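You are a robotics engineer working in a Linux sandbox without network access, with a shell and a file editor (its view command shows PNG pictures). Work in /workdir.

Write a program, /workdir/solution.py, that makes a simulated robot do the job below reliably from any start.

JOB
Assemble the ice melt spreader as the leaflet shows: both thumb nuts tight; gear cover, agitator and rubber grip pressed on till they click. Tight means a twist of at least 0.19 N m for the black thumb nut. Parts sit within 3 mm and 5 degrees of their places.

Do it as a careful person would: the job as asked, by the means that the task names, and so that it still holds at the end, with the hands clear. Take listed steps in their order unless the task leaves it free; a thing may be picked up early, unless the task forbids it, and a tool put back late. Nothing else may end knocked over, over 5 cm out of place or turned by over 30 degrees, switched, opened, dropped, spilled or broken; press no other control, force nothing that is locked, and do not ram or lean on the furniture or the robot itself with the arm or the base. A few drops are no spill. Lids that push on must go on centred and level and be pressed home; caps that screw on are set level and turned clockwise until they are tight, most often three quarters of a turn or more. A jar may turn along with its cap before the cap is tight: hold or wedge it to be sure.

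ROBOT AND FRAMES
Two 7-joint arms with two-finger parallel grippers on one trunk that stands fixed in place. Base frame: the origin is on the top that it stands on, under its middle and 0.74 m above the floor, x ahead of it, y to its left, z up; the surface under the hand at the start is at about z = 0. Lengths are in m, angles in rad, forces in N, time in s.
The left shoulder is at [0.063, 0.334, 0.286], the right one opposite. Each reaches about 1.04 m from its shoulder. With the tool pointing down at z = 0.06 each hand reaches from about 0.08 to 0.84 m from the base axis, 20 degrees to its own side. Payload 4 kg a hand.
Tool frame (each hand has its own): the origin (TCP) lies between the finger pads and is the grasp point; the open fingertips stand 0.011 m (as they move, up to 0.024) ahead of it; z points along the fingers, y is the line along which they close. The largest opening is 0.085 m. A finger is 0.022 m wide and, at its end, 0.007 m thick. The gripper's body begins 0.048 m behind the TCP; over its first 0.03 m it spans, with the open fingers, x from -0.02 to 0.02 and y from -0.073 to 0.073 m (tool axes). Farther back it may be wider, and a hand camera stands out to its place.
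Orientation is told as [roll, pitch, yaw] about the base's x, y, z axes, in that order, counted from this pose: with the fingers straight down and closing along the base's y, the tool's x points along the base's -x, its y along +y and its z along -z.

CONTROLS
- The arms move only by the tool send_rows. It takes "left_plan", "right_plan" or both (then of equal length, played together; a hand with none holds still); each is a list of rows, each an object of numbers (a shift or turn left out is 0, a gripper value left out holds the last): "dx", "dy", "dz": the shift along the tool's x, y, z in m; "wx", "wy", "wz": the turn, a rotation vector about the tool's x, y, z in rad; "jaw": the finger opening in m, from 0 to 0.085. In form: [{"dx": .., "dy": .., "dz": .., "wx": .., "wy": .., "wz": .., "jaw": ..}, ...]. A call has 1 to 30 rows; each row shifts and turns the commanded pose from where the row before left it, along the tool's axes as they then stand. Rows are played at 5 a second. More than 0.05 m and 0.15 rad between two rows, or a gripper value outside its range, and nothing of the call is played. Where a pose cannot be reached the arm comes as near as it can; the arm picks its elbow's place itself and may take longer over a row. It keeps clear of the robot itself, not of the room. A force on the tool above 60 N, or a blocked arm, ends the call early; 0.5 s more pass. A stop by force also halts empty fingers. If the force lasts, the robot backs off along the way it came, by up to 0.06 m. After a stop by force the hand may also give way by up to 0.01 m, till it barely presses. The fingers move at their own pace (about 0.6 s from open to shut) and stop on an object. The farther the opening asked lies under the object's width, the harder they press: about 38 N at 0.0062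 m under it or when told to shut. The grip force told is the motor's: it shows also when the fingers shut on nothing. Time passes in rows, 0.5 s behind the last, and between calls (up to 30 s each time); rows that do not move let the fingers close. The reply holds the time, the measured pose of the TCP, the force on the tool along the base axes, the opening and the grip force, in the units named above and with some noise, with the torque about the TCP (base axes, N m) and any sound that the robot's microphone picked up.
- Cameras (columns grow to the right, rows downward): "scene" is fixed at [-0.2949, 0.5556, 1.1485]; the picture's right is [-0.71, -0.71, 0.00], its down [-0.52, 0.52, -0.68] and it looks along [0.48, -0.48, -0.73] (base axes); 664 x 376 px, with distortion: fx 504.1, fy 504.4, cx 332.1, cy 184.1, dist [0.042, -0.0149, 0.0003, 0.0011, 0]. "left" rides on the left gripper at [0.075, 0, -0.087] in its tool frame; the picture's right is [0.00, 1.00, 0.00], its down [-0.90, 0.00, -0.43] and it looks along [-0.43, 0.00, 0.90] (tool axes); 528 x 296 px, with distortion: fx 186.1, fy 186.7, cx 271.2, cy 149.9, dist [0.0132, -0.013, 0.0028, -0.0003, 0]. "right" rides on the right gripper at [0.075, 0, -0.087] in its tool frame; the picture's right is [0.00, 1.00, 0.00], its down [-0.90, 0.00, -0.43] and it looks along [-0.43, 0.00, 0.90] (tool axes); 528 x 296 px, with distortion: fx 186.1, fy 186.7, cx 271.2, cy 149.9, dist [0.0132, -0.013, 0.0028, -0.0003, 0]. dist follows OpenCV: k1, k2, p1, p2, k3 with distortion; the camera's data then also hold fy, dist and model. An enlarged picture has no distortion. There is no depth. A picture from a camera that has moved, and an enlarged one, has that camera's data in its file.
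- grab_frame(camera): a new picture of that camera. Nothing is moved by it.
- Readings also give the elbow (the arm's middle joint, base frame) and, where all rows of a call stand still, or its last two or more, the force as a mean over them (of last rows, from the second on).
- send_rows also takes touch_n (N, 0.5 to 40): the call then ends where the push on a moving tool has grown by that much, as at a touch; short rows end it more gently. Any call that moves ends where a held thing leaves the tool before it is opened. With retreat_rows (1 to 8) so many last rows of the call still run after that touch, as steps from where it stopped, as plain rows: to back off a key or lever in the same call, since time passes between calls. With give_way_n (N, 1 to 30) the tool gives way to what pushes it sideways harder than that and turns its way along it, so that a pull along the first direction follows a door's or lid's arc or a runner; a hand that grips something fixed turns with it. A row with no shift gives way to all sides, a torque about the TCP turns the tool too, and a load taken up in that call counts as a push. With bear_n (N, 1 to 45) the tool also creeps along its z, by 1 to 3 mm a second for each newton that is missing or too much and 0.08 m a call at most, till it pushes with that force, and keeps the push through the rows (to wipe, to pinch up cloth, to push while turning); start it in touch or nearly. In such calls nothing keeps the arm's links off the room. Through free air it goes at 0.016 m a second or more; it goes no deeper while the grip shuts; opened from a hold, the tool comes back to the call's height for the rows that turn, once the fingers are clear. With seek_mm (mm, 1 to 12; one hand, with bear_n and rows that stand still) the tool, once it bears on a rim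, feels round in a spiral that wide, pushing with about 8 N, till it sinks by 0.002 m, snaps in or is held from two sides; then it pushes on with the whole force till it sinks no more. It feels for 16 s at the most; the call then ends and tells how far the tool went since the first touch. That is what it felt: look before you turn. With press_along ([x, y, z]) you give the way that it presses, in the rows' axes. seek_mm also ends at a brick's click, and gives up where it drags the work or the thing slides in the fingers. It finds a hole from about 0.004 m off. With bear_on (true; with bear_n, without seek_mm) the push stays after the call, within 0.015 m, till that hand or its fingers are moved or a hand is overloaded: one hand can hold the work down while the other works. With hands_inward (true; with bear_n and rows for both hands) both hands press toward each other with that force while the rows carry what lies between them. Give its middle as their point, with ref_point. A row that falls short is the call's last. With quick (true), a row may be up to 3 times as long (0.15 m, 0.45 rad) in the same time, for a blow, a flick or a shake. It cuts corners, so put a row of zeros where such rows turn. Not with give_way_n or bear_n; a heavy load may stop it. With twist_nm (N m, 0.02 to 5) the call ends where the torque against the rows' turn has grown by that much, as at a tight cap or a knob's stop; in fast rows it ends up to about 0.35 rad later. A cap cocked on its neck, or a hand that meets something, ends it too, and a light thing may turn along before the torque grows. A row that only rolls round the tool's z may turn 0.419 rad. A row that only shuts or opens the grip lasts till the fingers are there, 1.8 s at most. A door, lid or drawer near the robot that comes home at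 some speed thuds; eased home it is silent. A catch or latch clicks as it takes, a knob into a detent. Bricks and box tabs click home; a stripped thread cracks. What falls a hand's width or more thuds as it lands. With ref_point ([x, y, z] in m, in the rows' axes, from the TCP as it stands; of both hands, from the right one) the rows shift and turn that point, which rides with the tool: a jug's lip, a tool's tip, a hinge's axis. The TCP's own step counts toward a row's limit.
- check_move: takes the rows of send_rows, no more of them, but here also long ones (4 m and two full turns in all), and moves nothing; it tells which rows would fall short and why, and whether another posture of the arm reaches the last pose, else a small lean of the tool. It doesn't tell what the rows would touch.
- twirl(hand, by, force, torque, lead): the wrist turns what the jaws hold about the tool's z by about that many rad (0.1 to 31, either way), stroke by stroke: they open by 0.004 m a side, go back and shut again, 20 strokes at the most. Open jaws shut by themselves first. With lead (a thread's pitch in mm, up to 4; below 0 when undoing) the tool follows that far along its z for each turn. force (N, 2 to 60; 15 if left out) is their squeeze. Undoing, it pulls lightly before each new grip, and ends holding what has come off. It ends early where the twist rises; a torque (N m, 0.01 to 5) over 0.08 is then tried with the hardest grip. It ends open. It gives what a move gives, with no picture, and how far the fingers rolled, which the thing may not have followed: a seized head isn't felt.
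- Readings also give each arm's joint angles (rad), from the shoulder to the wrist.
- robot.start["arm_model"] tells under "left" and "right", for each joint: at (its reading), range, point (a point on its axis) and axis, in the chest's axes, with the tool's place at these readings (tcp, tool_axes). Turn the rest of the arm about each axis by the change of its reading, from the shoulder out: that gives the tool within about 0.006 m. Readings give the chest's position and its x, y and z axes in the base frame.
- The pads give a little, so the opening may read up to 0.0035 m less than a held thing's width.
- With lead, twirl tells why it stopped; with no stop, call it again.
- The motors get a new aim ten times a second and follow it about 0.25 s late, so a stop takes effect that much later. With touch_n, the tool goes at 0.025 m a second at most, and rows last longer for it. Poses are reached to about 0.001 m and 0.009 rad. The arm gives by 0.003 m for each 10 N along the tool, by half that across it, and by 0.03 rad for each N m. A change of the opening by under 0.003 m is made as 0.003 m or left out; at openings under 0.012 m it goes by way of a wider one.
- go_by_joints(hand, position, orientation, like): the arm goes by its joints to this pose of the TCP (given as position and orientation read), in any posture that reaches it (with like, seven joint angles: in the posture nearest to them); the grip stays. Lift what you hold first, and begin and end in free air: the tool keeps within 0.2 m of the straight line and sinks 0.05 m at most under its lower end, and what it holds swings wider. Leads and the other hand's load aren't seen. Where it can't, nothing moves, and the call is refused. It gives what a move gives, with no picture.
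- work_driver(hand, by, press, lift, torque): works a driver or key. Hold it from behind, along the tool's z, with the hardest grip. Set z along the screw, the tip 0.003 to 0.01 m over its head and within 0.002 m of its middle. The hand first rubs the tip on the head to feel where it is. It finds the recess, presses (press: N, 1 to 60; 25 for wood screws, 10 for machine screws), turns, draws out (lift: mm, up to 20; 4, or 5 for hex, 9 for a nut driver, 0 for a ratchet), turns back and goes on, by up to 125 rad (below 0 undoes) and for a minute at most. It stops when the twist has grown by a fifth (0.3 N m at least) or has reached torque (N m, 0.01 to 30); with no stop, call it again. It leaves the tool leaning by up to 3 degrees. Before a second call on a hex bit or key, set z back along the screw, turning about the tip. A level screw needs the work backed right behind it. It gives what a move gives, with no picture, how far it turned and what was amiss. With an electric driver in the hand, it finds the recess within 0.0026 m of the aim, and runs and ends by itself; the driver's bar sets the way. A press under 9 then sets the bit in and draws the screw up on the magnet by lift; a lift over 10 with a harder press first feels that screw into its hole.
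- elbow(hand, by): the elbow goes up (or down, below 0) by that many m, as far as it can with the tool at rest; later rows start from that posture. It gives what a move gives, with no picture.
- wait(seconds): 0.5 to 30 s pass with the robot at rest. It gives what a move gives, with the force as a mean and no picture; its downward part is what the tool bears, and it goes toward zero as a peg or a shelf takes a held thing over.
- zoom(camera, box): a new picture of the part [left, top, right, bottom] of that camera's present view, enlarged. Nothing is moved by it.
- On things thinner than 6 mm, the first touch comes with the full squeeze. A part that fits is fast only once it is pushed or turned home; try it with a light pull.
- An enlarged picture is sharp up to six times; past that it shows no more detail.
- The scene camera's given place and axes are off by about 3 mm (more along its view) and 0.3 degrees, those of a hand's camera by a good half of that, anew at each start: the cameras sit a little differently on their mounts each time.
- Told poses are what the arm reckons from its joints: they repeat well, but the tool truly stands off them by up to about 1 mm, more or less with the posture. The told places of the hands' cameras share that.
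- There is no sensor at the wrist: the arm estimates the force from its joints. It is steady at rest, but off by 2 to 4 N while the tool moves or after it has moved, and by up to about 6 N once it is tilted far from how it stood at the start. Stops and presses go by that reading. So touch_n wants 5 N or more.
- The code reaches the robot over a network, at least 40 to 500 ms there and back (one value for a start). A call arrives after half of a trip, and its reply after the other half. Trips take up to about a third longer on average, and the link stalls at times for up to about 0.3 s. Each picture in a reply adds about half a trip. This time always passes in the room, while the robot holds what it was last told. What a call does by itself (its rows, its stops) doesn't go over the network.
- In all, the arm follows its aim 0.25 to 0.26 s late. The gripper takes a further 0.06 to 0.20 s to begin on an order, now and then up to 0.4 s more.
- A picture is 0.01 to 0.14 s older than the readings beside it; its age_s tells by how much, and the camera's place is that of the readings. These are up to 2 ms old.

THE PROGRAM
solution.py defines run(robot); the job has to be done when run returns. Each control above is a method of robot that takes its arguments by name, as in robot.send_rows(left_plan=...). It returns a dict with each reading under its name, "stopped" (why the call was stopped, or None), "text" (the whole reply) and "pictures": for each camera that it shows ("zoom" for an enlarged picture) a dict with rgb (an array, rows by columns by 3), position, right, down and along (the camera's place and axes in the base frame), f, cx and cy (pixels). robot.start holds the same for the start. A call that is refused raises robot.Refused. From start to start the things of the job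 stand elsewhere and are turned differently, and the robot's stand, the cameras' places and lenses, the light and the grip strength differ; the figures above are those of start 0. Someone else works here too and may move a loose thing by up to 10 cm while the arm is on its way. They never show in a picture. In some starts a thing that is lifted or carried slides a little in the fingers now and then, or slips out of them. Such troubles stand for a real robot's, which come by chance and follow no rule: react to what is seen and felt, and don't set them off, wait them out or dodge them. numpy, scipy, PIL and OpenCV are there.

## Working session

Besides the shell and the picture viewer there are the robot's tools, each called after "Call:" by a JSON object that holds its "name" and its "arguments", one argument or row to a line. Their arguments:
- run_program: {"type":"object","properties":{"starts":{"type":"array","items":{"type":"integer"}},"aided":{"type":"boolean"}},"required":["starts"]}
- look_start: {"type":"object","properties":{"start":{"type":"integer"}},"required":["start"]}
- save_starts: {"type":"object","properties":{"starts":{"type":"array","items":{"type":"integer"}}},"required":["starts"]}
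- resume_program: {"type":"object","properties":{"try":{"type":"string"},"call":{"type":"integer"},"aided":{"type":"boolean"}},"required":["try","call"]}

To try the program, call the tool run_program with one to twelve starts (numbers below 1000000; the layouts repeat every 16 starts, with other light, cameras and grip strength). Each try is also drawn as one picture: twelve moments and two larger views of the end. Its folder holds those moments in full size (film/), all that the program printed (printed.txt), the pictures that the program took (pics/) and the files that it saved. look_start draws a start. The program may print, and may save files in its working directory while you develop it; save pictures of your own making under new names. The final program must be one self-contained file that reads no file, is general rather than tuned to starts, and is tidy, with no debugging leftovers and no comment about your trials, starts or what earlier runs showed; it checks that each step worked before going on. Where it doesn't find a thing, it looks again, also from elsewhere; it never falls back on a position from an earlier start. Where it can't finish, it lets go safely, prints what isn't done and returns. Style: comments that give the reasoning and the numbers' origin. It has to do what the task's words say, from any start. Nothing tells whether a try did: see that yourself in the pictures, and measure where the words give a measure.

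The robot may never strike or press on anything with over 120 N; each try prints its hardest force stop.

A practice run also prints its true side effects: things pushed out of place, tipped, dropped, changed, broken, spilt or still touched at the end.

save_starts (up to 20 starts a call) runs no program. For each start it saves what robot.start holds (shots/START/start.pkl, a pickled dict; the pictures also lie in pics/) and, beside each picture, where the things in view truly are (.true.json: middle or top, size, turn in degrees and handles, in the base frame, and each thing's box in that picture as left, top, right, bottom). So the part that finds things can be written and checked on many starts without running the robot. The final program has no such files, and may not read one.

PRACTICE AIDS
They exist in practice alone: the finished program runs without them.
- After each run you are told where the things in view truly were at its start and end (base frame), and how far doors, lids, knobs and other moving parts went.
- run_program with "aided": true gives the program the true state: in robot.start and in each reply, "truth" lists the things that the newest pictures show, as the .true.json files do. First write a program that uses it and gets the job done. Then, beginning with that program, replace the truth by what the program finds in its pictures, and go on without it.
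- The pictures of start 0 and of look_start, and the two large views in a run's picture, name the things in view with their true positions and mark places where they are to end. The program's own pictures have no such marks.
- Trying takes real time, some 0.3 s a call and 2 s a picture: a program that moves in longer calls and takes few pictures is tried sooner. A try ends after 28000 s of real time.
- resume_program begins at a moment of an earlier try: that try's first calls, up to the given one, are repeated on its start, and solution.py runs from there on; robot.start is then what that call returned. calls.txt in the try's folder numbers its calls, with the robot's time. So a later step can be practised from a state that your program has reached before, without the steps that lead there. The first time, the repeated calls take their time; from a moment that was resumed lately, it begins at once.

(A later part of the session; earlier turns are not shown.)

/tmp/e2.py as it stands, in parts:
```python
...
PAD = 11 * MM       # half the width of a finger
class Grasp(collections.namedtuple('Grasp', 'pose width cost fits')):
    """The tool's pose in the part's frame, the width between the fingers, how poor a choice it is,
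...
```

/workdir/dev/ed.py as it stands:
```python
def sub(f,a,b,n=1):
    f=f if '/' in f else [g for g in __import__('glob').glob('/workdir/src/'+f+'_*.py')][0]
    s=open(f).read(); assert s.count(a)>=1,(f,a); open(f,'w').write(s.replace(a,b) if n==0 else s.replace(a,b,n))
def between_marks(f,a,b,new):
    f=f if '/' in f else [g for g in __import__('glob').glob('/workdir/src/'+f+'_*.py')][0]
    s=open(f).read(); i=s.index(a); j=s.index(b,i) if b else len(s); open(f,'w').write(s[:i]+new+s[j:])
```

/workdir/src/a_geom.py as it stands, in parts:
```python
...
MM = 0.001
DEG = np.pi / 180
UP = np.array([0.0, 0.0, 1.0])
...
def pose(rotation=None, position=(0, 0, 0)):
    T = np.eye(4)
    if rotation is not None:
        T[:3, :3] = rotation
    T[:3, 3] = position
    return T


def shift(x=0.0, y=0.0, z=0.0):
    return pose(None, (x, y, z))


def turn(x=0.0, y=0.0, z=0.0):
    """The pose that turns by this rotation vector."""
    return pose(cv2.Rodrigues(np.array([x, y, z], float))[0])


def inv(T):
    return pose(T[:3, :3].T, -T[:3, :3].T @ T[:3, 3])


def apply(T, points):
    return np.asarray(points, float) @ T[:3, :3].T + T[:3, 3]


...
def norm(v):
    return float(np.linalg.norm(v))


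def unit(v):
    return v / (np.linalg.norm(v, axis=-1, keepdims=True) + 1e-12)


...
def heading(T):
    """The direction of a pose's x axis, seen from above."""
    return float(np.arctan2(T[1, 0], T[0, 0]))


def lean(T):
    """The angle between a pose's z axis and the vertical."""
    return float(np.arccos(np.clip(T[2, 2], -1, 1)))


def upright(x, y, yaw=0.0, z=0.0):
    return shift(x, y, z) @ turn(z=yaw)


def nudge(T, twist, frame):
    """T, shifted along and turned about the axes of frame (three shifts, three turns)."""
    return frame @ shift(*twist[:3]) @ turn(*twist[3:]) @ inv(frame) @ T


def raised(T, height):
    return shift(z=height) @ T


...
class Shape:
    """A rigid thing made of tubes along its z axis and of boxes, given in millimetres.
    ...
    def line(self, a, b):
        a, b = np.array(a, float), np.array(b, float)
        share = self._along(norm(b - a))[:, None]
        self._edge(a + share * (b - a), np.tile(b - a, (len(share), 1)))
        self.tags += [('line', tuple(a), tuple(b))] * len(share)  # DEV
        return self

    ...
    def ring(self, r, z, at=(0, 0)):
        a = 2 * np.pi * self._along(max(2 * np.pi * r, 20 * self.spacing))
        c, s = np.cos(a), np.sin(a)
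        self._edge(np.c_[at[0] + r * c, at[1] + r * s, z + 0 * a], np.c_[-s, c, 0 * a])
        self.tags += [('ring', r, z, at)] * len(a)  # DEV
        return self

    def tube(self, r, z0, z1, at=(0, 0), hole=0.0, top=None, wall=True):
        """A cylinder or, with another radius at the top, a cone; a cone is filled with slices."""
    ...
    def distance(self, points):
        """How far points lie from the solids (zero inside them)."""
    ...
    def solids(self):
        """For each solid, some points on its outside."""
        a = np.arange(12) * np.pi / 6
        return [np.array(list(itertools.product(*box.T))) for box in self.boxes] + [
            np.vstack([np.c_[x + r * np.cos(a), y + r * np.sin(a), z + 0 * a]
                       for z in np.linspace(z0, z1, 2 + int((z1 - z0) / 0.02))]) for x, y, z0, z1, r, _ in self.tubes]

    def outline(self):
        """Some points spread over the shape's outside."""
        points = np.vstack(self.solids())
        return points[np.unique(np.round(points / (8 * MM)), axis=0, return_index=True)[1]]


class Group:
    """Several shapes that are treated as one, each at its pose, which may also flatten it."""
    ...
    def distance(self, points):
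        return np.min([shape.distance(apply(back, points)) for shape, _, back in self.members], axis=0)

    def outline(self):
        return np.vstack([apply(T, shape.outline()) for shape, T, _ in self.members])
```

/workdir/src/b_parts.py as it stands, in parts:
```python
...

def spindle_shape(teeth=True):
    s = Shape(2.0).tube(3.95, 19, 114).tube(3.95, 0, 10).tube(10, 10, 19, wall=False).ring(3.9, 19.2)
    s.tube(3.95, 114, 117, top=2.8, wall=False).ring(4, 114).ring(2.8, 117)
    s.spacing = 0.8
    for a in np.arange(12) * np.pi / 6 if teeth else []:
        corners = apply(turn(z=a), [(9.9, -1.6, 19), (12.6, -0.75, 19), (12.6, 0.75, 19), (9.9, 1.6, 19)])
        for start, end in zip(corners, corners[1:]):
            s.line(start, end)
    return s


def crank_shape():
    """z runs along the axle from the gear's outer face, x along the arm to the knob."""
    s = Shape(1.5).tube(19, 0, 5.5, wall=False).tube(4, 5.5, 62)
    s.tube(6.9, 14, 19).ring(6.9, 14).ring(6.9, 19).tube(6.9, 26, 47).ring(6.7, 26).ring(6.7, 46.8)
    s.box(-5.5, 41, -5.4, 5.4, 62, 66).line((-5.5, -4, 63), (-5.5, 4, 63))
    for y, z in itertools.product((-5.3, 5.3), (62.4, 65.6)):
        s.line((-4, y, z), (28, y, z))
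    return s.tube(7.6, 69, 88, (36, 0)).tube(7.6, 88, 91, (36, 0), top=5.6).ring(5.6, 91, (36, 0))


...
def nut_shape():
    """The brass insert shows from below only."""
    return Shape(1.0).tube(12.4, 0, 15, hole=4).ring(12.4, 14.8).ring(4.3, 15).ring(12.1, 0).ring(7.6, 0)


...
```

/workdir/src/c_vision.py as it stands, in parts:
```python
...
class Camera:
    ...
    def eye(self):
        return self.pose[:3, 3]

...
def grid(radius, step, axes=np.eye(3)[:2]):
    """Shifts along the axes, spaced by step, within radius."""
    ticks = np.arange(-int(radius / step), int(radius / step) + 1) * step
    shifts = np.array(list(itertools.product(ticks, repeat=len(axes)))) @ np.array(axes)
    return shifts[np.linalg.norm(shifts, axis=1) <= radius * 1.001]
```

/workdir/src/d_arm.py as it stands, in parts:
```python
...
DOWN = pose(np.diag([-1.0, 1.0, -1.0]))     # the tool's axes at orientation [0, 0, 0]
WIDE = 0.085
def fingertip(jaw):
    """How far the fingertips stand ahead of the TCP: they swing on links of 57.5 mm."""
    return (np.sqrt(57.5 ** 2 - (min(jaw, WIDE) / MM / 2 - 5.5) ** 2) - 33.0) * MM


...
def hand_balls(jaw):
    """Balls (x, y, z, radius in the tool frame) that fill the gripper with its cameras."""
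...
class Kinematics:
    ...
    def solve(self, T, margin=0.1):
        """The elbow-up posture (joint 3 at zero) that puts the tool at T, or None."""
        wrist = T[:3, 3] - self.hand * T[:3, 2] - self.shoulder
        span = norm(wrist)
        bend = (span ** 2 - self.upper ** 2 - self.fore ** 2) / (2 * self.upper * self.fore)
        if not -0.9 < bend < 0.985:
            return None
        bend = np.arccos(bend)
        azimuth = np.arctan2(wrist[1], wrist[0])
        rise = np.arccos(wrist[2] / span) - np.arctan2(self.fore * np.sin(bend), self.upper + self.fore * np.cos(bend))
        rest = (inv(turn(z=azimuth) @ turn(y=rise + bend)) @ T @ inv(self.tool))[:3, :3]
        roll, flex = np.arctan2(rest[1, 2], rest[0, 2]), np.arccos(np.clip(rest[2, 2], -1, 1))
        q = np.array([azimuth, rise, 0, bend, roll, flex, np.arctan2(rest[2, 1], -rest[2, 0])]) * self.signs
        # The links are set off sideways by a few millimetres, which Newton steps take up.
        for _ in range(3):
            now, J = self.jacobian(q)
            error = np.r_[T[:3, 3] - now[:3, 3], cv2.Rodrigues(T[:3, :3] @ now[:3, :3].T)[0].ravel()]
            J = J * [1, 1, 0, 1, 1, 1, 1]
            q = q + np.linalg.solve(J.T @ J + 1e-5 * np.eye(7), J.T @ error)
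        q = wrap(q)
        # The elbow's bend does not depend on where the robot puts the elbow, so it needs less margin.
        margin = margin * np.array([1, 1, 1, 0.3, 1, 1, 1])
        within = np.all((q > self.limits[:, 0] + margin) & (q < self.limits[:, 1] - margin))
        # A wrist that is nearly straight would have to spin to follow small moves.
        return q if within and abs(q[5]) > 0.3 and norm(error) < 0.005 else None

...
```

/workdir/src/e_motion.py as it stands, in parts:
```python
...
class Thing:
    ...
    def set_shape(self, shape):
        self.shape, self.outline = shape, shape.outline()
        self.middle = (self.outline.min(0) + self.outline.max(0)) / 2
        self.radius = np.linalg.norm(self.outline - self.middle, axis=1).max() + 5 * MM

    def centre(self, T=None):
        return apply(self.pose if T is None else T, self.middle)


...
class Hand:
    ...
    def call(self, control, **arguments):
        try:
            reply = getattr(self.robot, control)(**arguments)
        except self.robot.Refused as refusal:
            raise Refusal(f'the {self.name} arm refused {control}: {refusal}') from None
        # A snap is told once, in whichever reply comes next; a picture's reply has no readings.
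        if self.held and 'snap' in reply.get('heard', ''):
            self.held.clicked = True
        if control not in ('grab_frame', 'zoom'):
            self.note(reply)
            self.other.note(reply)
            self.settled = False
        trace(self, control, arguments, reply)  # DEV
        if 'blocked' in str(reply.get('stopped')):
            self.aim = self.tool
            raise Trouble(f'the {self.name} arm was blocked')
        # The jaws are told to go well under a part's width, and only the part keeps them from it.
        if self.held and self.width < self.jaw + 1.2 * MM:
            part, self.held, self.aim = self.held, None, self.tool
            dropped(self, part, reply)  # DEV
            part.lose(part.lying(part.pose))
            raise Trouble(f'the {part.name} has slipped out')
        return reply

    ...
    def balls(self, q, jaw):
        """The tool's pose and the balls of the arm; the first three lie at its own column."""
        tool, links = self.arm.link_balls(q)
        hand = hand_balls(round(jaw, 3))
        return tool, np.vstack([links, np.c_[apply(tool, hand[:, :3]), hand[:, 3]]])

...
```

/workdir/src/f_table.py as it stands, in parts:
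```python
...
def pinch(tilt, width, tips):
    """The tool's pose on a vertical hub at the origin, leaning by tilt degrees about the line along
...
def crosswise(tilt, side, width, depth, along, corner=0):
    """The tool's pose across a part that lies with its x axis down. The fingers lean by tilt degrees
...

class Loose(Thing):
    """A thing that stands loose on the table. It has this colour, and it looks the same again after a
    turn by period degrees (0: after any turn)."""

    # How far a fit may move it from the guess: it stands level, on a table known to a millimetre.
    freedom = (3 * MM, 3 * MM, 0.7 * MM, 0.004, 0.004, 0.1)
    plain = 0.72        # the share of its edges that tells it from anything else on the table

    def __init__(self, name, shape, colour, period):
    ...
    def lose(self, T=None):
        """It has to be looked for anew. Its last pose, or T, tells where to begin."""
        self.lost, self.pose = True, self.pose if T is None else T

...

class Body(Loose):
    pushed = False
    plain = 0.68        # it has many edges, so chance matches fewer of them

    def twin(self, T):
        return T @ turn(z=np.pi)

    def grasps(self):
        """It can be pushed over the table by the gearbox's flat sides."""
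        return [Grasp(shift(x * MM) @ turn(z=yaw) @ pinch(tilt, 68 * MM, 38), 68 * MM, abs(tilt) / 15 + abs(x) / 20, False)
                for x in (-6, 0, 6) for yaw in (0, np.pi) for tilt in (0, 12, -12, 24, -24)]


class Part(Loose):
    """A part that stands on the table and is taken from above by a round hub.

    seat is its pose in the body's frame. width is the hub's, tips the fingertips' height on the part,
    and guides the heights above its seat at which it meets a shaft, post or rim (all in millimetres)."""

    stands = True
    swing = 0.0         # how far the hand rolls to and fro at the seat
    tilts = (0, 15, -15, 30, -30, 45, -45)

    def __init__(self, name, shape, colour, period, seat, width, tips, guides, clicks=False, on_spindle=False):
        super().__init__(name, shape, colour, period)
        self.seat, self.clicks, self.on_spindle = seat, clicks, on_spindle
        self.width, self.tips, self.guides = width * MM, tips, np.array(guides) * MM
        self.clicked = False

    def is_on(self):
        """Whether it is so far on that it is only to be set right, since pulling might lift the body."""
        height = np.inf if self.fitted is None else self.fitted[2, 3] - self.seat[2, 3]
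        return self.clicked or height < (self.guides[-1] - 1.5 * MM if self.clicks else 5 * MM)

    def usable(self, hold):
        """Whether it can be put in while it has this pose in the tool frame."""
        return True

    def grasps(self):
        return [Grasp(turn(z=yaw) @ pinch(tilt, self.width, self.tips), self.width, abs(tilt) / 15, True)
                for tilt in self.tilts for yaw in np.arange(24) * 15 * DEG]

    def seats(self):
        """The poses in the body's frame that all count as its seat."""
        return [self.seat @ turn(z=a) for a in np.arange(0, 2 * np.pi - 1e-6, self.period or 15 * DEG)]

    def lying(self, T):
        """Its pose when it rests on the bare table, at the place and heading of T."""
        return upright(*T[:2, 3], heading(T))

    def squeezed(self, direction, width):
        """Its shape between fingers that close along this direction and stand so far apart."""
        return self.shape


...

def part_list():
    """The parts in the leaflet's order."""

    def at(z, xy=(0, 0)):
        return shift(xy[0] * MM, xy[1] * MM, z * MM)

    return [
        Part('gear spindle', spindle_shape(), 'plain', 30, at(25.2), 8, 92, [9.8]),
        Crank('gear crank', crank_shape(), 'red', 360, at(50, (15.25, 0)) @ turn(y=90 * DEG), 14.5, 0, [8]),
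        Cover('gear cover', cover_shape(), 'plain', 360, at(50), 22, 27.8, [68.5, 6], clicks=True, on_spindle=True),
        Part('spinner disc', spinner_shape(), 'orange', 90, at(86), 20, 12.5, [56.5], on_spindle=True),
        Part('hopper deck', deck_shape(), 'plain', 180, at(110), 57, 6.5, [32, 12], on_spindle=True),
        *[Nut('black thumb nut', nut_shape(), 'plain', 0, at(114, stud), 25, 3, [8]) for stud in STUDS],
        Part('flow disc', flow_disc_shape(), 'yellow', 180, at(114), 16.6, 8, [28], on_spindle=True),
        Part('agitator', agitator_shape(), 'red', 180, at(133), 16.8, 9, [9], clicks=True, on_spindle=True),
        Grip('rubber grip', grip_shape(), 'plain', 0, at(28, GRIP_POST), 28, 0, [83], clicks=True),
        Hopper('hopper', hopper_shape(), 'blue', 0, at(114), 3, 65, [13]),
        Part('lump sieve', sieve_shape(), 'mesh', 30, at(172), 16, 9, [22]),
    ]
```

```bash
cd /workdir; rm -rf bak/src_t0; cp -r src bak/src_t0; cat > /tmp/e1.py <<'EOF'
exec(open('/workdir/dev/ed.py').read())
sub('a','''def lean(T):''','''def bearing(T):
    """The direction of a pose's z axis, seen from above."""
    return float(np.arctan2(T[1, 2], T[0, 2]))


def roll(T):
    """How far a pose that leans is turned about its own z axis; at zero its x axis points downward."""
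    return float(np.arctan2(T[2, 1], -T[2, 0]))


def lean(T):''')
sub('d','''        roll, flex = np.arctan2(rest[1, 2], rest[0, 2]), np.arccos(np.clip(rest[2, 2], -1, 1))
        q = np.array([azimuth, rise, 0, bend, roll, flex, np.arctan2(rest[2, 1], -rest[2, 0])]) * self.signs''',
'''        q = np.array([azimuth, rise, 0, bend, bearing(rest), lean(rest), roll(rest)]) * self.signs''')
sub('d',"(inv(turn(z=azimuth) @ turn(y=rise + bend)) @ T @ inv(self.tool))[:3, :3]","inv(turn(z=azimuth) @ turn(y=rise + bend)) @ T @ inv(self.tool)")
between_marks('b','def spindle_shape','def crank_shape','''def spindle_shape(faces=(19,)):
    """The teeth are outlined on these faces of the gear; the lower one shows only while the spindle lies."""
    s = Shape(2.0).tube(3.95, 19, 114).tube(3.95, 0, 10).tube(10, 10, 19, wall=False).ring(3.9, 19.2)
    s.tube(3.95, 114, 117, top=2.8, wall=False).ring(4, 114).ring(2.8, 117)
    s.spacing = 0.8 * max(len(faces), 1)
    for a, z in itertools.product(np.arange(12) * np.pi / 6, faces):
        corners = apply(turn(z=a), [(9.9, -1.6, z), (12.6, -0.75, z), (12.6, 0.75, z), (9.9, 1.6, z)])
        for start, end in zip(corners, corners[1:]):
            s.line(start, end)
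        for tip in corners[1:3] if z < 19 else ():
            s.line(tip, tip + 9 * UP)
    return s.ring(3.9, 0).tube(11.5, 10, 19, wall=False) if len(faces) > 1 else s


''')
sub('b',".ring(12.1, 0).ring(7.6, 0)",".ring(12.1, 0).ring(7.6, 0).ring(4, 0)")
sub('e','''        self.shape, self.outline = shape, shape.outline()
''','''        self.shape, self.outline, self.corners = shape, shape.outline(), np.vstack(shape.solids())
''')
sub('e',"part.lose(part.lying(part.pose))","part.fall()")

between_marks('f','class Loose(Thing)','class Body(Loose)','''def round_place(z0, z1, width):
    """A place to pinch: some points midway between the fingers, so spaced that ten of them make a firm
    hold, the directions in which the fingers may close, and the width. This one is round the z axis."""
    return np.arange(z0 + 0.5, z1)[:, None] * MM * UP, [turn(z=a)[1, :3] for a in np.arange(12) * 15 * DEG], width * MM


def flat_place(xs, ys, zs, direction, width, T=np.eye(4)):
    return apply(T, np.array(list(itertools.product(xs, ys, zs))) * MM), [T[:3, :3] @ direction], width * MM


class Loose(Thing):
    """A thing that stands loose on the table. It has this colour, and it looks the same again after a
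    turn by period degrees (0: after any turn)."""

    plain = 0.72        # the share of its edges that tells it from anything else on the table
    play = (0.7 * MM, 0.004)        # the doubt in its height and its lean while it lies as usual

    def __init__(self, name, shape, colour, period):
        super().__init__(name, shape)
        self.colour, self.period = colour, period * DEG
        self.lost = True                # it has to be looked for; its last pose tells where to begin
        self.fallen = False             # it may lie any way up
        self.fitted = None              # its pose in the body's frame once it is mounted there
        self.lead = 0.0                 # by what share of its edges its pose has beaten the look-alike

    def mark(self):
        """The points that enclose what has its colour."""
        return self.outline

    def rests(self):
        """The ways in which it may lie on the table, as poses at the origin."""
        return [np.eye(4)]

    def spins(self, rest):
        """Headings to try for it, so close that none of its points moves by over 8 mm between two."""
        period = self.period if lean(rest) < 0.1 else 2 * np.pi
        step = 15 * DEG if self.fallen else min(8 * MM / self.radius, 15 * DEG)
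        return np.linspace(0, period, 1 + int(period / step), endpoint=False)

    def freedom(self):
        """How far a fit may move it from a fair guess."""
        height, tilt = (1.5 * MM, 0.05) if self.fallen else self.play
        return 3 * MM, 3 * MM, height, tilt, tilt, 0.1

    def fit_frame(self, T):
        return shift(*self.centre(T))

    def opening(self, grasp):
        """How far the fingers are opened to take it; within the assembly there is little room."""
        return min(grasp.width + (18 if self.fitted is None else 9) * MM, WIDE)

    def twin(self, T):
        """Another pose in which it looks much like it does at T, if there is one."""
        return None


''')
between_marks('f','class Part(Loose)','def part_list','''class Part(Loose):
    """A part that stands on the table and is taken from above by a round hub.

    seat is its pose in the body's frame. width is the hub's, tips the fingertips' height on the part,
    and guides the heights above its seat at which it meets a shaft, post or rim (all in millimetres)."""

    stands = True
    swing = 0.0         # how far the hand rolls to and fro at the seat
    tilts = (0, 15, -15, 30, -30, 45, -45)
    sides = (90,)       # by how many degrees it leans when it is put down on its way to being righted

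    def __init__(self, name, shape, colour, period, seat, width, tips, guides, clicks=False, on_spindle=False):
        super().__init__(name, shape, colour, period)
        self.seat, self.clicks, self.on_spindle = seat, clicks, on_spindle
        self.width, self.tips, self.guides = width * MM, tips, np.array(guides) * MM
        self.clicked = False

    def is_on(self):
        """Whether it is so far on that it is only to be set right, since pulling might lift the body."""
        height = np.inf if self.fitted is None else self.fitted[2, 3] - self.seat[2, 3]
        return self.clicked or height < (self.guides[-1] - 1.5 * MM if self.clicks else 5 * MM)

    def usable(self, hold):
        """Whether it can be put in while it has this pose in the tool frame."""
        return True

    def grasps(self):
        return [Grasp(turn(z=yaw) @ pinch(tilt, self.width, self.tips), self.width, abs(tilt) / 15, True)
                for tilt in self.tilts for yaw in np.arange(24) * 15 * DEG]

    def seats(self):
        """The poses in the body's frame that all count as its seat."""
        return [self.seat @ turn(z=a) for a in np.arange(0, 2 * np.pi - 1e-6, self.period or 15 * DEG)]

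    def lying(self, T):
        """Its pose when it lies as usual on the bare table, at the place and heading of T."""
        return upright(*T[:2, 3], heading(T))

    def squeezed(self, direction, width):
        """Its shape between fingers that close along this direction and stand so far apart."""
        return self.shape

    # -- after a fall

    def fall(self):
        self.lost, self.fallen, self.fitted, self.pose = True, True, None, self.lying(self.pose)

    def resting(self, tilt, spin=0.0):
        """The pose at the origin in which it touches the table, with this lean and this roll."""
        T = turn(y=tilt) @ turn(z=spin)
        return raised(T, -apply(T, self.corners)[:, 2].min())

    def tumbles(self):
        """Poses in which it touches the table, about 15 degrees apart."""
        return [self.resting(tilt, spin) for tilt in np.arange(13) * 15 * DEG
                for spin in np.linspace(0, self.period, max(1, round(self.period * np.sin(tilt) / (15 * DEG))), endpoint=False)]

    def stages(self):
        """The ways to put it down that bring it nearer to lying as usual, the nearest first; lastly as it lies."""
        usual, spins = self.lying(self.pose), np.arange(4) * np.pi / 2 if self.period else [roll(self.pose)]
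        sides = [self.resting(tilt * DEG, spin) for tilt in self.sides for spin in spins]
        away = np.arccos(np.clip(self.pose[2, :3] @ usual[2, :3], -1, 1))
        return [usual, *[T for T in sides if lean(T) < away - 0.5], self.resting(lean(self.pose), roll(self.pose))]

    def places(self):
        return [round_place(0, self.corners[:, 2].max() / MM, self.width / MM)]

    def turning(self, A, B):
        """Grasps that suit it both at the pose A and at the pose B. The fingers close along a line that
        is nearly level at both, and the hand leans by about half of the turn at each, 66 degrees at most."""
        downs, found = -np.array([A[2, :3], B[2, :3]]), []
        for points, directions, width in self.places():
            for y in (side * direction for direction in directions for side in (1, -1)):
                skew, middle = np.abs(downs @ y).max(), unit(np.cross(y, np.cross(downs.sum(0), y)))
                for angle in (0, 12, -12, 24, -24) if skew < 0.45 else ():
                    z = apply(turn(*y * angle * DEG), middle)
                    tilt = np.arccos(min(1, (downs @ z).min()))
                    if tilt < 66 * DEG:
                        axes = pose(np.c_[np.cross(y, z), y, z])
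                        found += self.pinches(Grasp(axes, width, tilt / (30 * DEG) + 5 * skew, False), points, downs)
        return found

    def pinches(self, grasp, points, downs):
        """The grasp, shifted to where it holds these points best, or nothing. With each of the directions
        in downs pointing down, the fingers stay off the table and the hand comes down clear of the part."""
        local, half = points @ grasp.pose[:3, :3], self.opening(grasp) / 2
        tips = local.mean(0) + grid(np.ptp(local, axis=0).max() / 2 + 18 * MM, 2 * MM, np.eye(3)[::2])
        across, behind = local[:, 0] - tips[:, :1], tips[:, 2:] - local[:, 2]
        held = (np.abs(across) < PAD - MM) & (behind > MM) & (behind < 30 * MM)
        count = held.sum(1)
        # The best hold has its points in the middle of the pads, 8 mm behind their ends.
        astray = np.hypot((across * held).sum(1), ((behind - 8 * MM) * held).sum(1)) / np.maximum(count, 1)
        costs = 3 * np.maximum(1 - count / min(10, len(points)), 0) + astray / (15 * MM)
        own = downs @ grasp.pose[:3, :3]
        room = (self.corners @ downs.T).max(0) - tips @ own.T - np.abs(own) @ (PAD, half + 8 * MM, 0)
        good = np.flatnonzero((room.min(1) > 1.5 * MM) & (count >= min(4, len(points))))
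        shut, wide = hand_balls(round(grasp.width + 6 * MM, 3)), hand_balls(round(2 * half, 3))
        for i in good[np.argsort(costs[good])]:
            T = grasp.pose @ shift(*tips[i] - fingertip(grasp.width) * UP)
            way = [(shut, T)] + [(wide, shift(*-down * height) @ T) for height in np.arange(8) * 7 * MM for down in downs]
            if all((self.shape.distance(apply(at, balls[:, :3])) - balls[:, 3]).min() > 1.5 * MM for balls, at in way):
                return [grasp._replace(pose=T, cost=grasp.cost + costs[i])]
        return []


class Spindle(Part):
    """It cannot stand by itself. Once it has left its holder, it goes in straight from where it lies."""

    def fall(self):
        self.set_shape(spindle_shape((10, 19)))
        self.plain, self.play = 0.55, (0.7 * MM, 0.01)      # bare steel mirrors the table
        super().fall()

    def lying(self, T):
        """It lies on its gear and on its upper end."""
        return upright(*T[:2, 3], bearing(T)) @ self.resting(95.2 * DEG, roll(T))

    def places(self):
        return [round_place(z - 8, z + 8, 8) for z in (50, 70, 90)]

    def grasps(self):
        if lean(self.pose) < 1:
            return super().grasps()
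        return self.turning(self.pose, self.pose) + [grasp._replace(fits=True) for grasp in self.turning(self.pose, np.eye(4))]


class Cover(Part):
    """Its boss twists in the fingers at the first touch, and the skirt fits within a degree only. So it
    is taken across its flat sides, by a hand that leans out of the spindle's way."""

    def grasps(self):
        sides = [Grasp(shift(x * MM) @ turn(z=yaw) @ pinch(tilt, 68 * MM, 9), 68 * MM, abs(x - 5) / 15 + abs(tilt) / 40, True)
                 for x in (-9, -3, 3, 9, 15, 21) for yaw in (0, np.pi) for tilt in (12, -12, 20, -20, 28, -28, 36, -36)]
        return sides + [grasp._replace(cost=grasp.cost + 5) for grasp in super().grasps()]

    def places(self):
        heights = range(2, 25, 4)
        return [flat_place(range(-8, 22, 4), [0], heights, (0, 1, 0), 68), round_place(27, 36, 22),
                flat_place([7.2], [-18, -14, -10, 10, 14, 18], heights, (1, 0, 0), 72.4)]

    def twin(self, T):
        return nudge(T, (0, 0, 0, 0, 0, np.pi), T @ shift(*self.middle))


class Nut(Part):
    """The wrist can turn it only if the fingers stand along its axis."""

    plain = 0.62        # its knurled rim is no clean edge
    swing = 1.2

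    def grasps(self):
        return [grasp._replace(fits=grasp.cost == 0) for grasp in super().grasps()]

    def is_on(self):
        return self.fitted is not None and self.fitted[2, 3] - self.seat[2, 3] < self.guides[0] + 2 * MM

    def usable(self, hold):
        return lean(hold @ DOWN) < 4 * DEG and norm(hold[:2, 3]) < 2.5 * MM


class FlowDisc(Part):
    sides = (50, 130)   # from 50 degrees it tips upright by itself; at 130 it lies on its rim and its hub

    def places(self):
        return [round_place(0, 3, 50), round_place(3, 19, 16.6)]


class Agitator(Part):
    def places(self):
        return [round_place(8, 18, 16.8), flat_place([0], [0], range(1, 8), (1, 0, 0), 44)]


class Hopper(Part):
    """It is wider than the jaws open, so they pinch the wall of its rim."""

    sides = (61, 90)    # it lies on its neck and its rim at 61 degrees, and it tips there from 90

    def grasps(self):
        return [Grasp(turn(z=yaw) @ shift(y=side * 60.5 * MM) @ pinch(tilt, self.width, self.tips), self.width, abs(tilt) / 15, True)
                for tilt in self.tilts[:5] for side in (-1, 1) for yaw in np.arange(24) * 15 * DEG]

    def places(self):
        return [round_place(0, 14, 64)] + [flat_place([0], [60.5], np.arange(62, 80, 1.5), (0, 1, 0), 3, turn(z=a))
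                                           for a in np.arange(24) * 15 * DEG]


class Crank(Part):
    """It is taken by the flat sides of its arm: anywhere else the hand would meet the body's posts."""

    play = (1.5 * MM, 0.05)
    stands = False
    sides = ()

    def mark(self):
        return self.outline[self.outline[:, 2] > 68 * MM]       # only its knob is red

    def rests(self):
        return [self.lying(turn(y=90 * DEG)), shift(z=50 * MM) @ turn(y=90 * DEG)]

    def lying(self, T):
        """Out of its rest it lies on its gear and its knob, and its axle rises by 21 degrees."""
        return upright(*T[:2, 3], bearing(T), 18.5 * MM) @ turn(y=69 * DEG)

    def grasps(self):
        # With side 1 the camera looks down on the gear. The pad's corner stays 3 mm off the fork.
        found = [Grasp(crosswise(tilt, side, self.width, 14, 58.5, -1), self.width, abs(tilt - 20) / 15 + 1.5 * (side < 0), True)
                 for tilt in (0, 10, 20, 30, 40) for side in (1, -1)]
        # Just to move it, the round sleeve on its axle allows the hand to lean any way.
        return found + [Grasp(turn(z=spin * DEG) @ crosswise(tilt, side, self.width, 10, 37), self.width,
                              1 + abs(tilt - 20) / 20 + abs(spin) / 20, False)
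                        for tilt in (-25, -10, 5, 20, 35, 50) for side in (1, -1) for spin in (0, -18, 18, -35, 35)]

    def places(self):
        gear = grid(18 * MM, 2.5 * MM) + 2.75 * MM * UP
        return [round_place(27, 46, 14.5), (gear, [UP], 5.5 * MM)]


class Grip(Part):
    """It lies on its side (its x axis down) and has to stand, so the tool leans halfway at both ends."""

    play = (0.7 * MM, 0.01)
    stands = False
    sides = ()

    def rests(self):
        return [self.lying(turn(y=90 * DEG))]

    def lying(self, T):
        return upright(*T[:2, 3], bearing(T), 14.5 * MM) @ turn(y=90 * DEG)

    def twin(self, T):
        return nudge(T, (0, 0, 0, np.pi, 0, 0), T @ shift(*self.middle))

    def squeezed(self, direction, width):
        """The hollow rubber goes oval over its whole length."""
        return Group([(self.shape, pose(np.eye(3) - (1 - width / (29.4 * MM)) * np.outer(direction, direction)))])

    def grasps(self):
        return [Grasp(turn(z=spin * DEG) @ crosswise(tilt, side, self.width, 5.5 if spin else 11.5, along), self.width,
                      abs(tilt - 45) / 20 + (60 - along) / 30 + abs(spin) / 15 + 0.5 * (side < 0), tilt > 20 and along > 40)
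                for tilt in (45, 35, 55, 25, 10, -10, -30) for along in (60, 45, 28) for side in (1, -1)
                for spin in (0, -15, 15)]


''')
sub('f',"Part('gear spindle'","Spindle('gear spindle'")
sub('f',"Part('flow disc'","FlowDisc('flow disc'")
sub('f',"Part('agitator'","Agitator('agitator'")
EOF
python3 /tmp/e1.py; grep -n "\.lose(\|\.freedom\|\.mark\|teeth=" src/*.py dev/hooks.py | cut -c1-170
```

```text
src/g_search.py:141:            twin = locate(views, shape, twin, thing.freedom, thing.fit_frame, 4 * MM, (0.0,), others)[1]
src/g_search.py:155:        share, T = best_fit(views, shape, [T for _, T in found], thing.freedom, thing.fit_frame, others, 4 * MM)
src/g_search.py:159:            share, T = locate(views, shape, T, thing.freedom, thing.fit_frame, 9 * MM, spins, others)
src/g_search.py:186:            for found in filter(None, (placings(view, patch, thing, thing.mark) for patch in free)):
src/g_search.py:187:                spot = apply(found[0][1], thing.mark).mean(0)
src/i_steps.py:34:            self.body.lose()
src/i_steps.py:63:        share, T = locate(views, part.shape, part.pose, part.freedom, part.fit_frame, radius, spins, others)
src/i_steps.py:66:            part.lose()
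src/i_steps.py:91:            part.lose()
src/i_steps.py:291:            part.lose()
src/i_steps.py:437:            part.set_shape(spindle_shape(teeth=False))
dev/hooks.py:109:    if b.parts[1].fitted is not None: b.parts[0].set_shape(spindle_shape(teeth=False))
```

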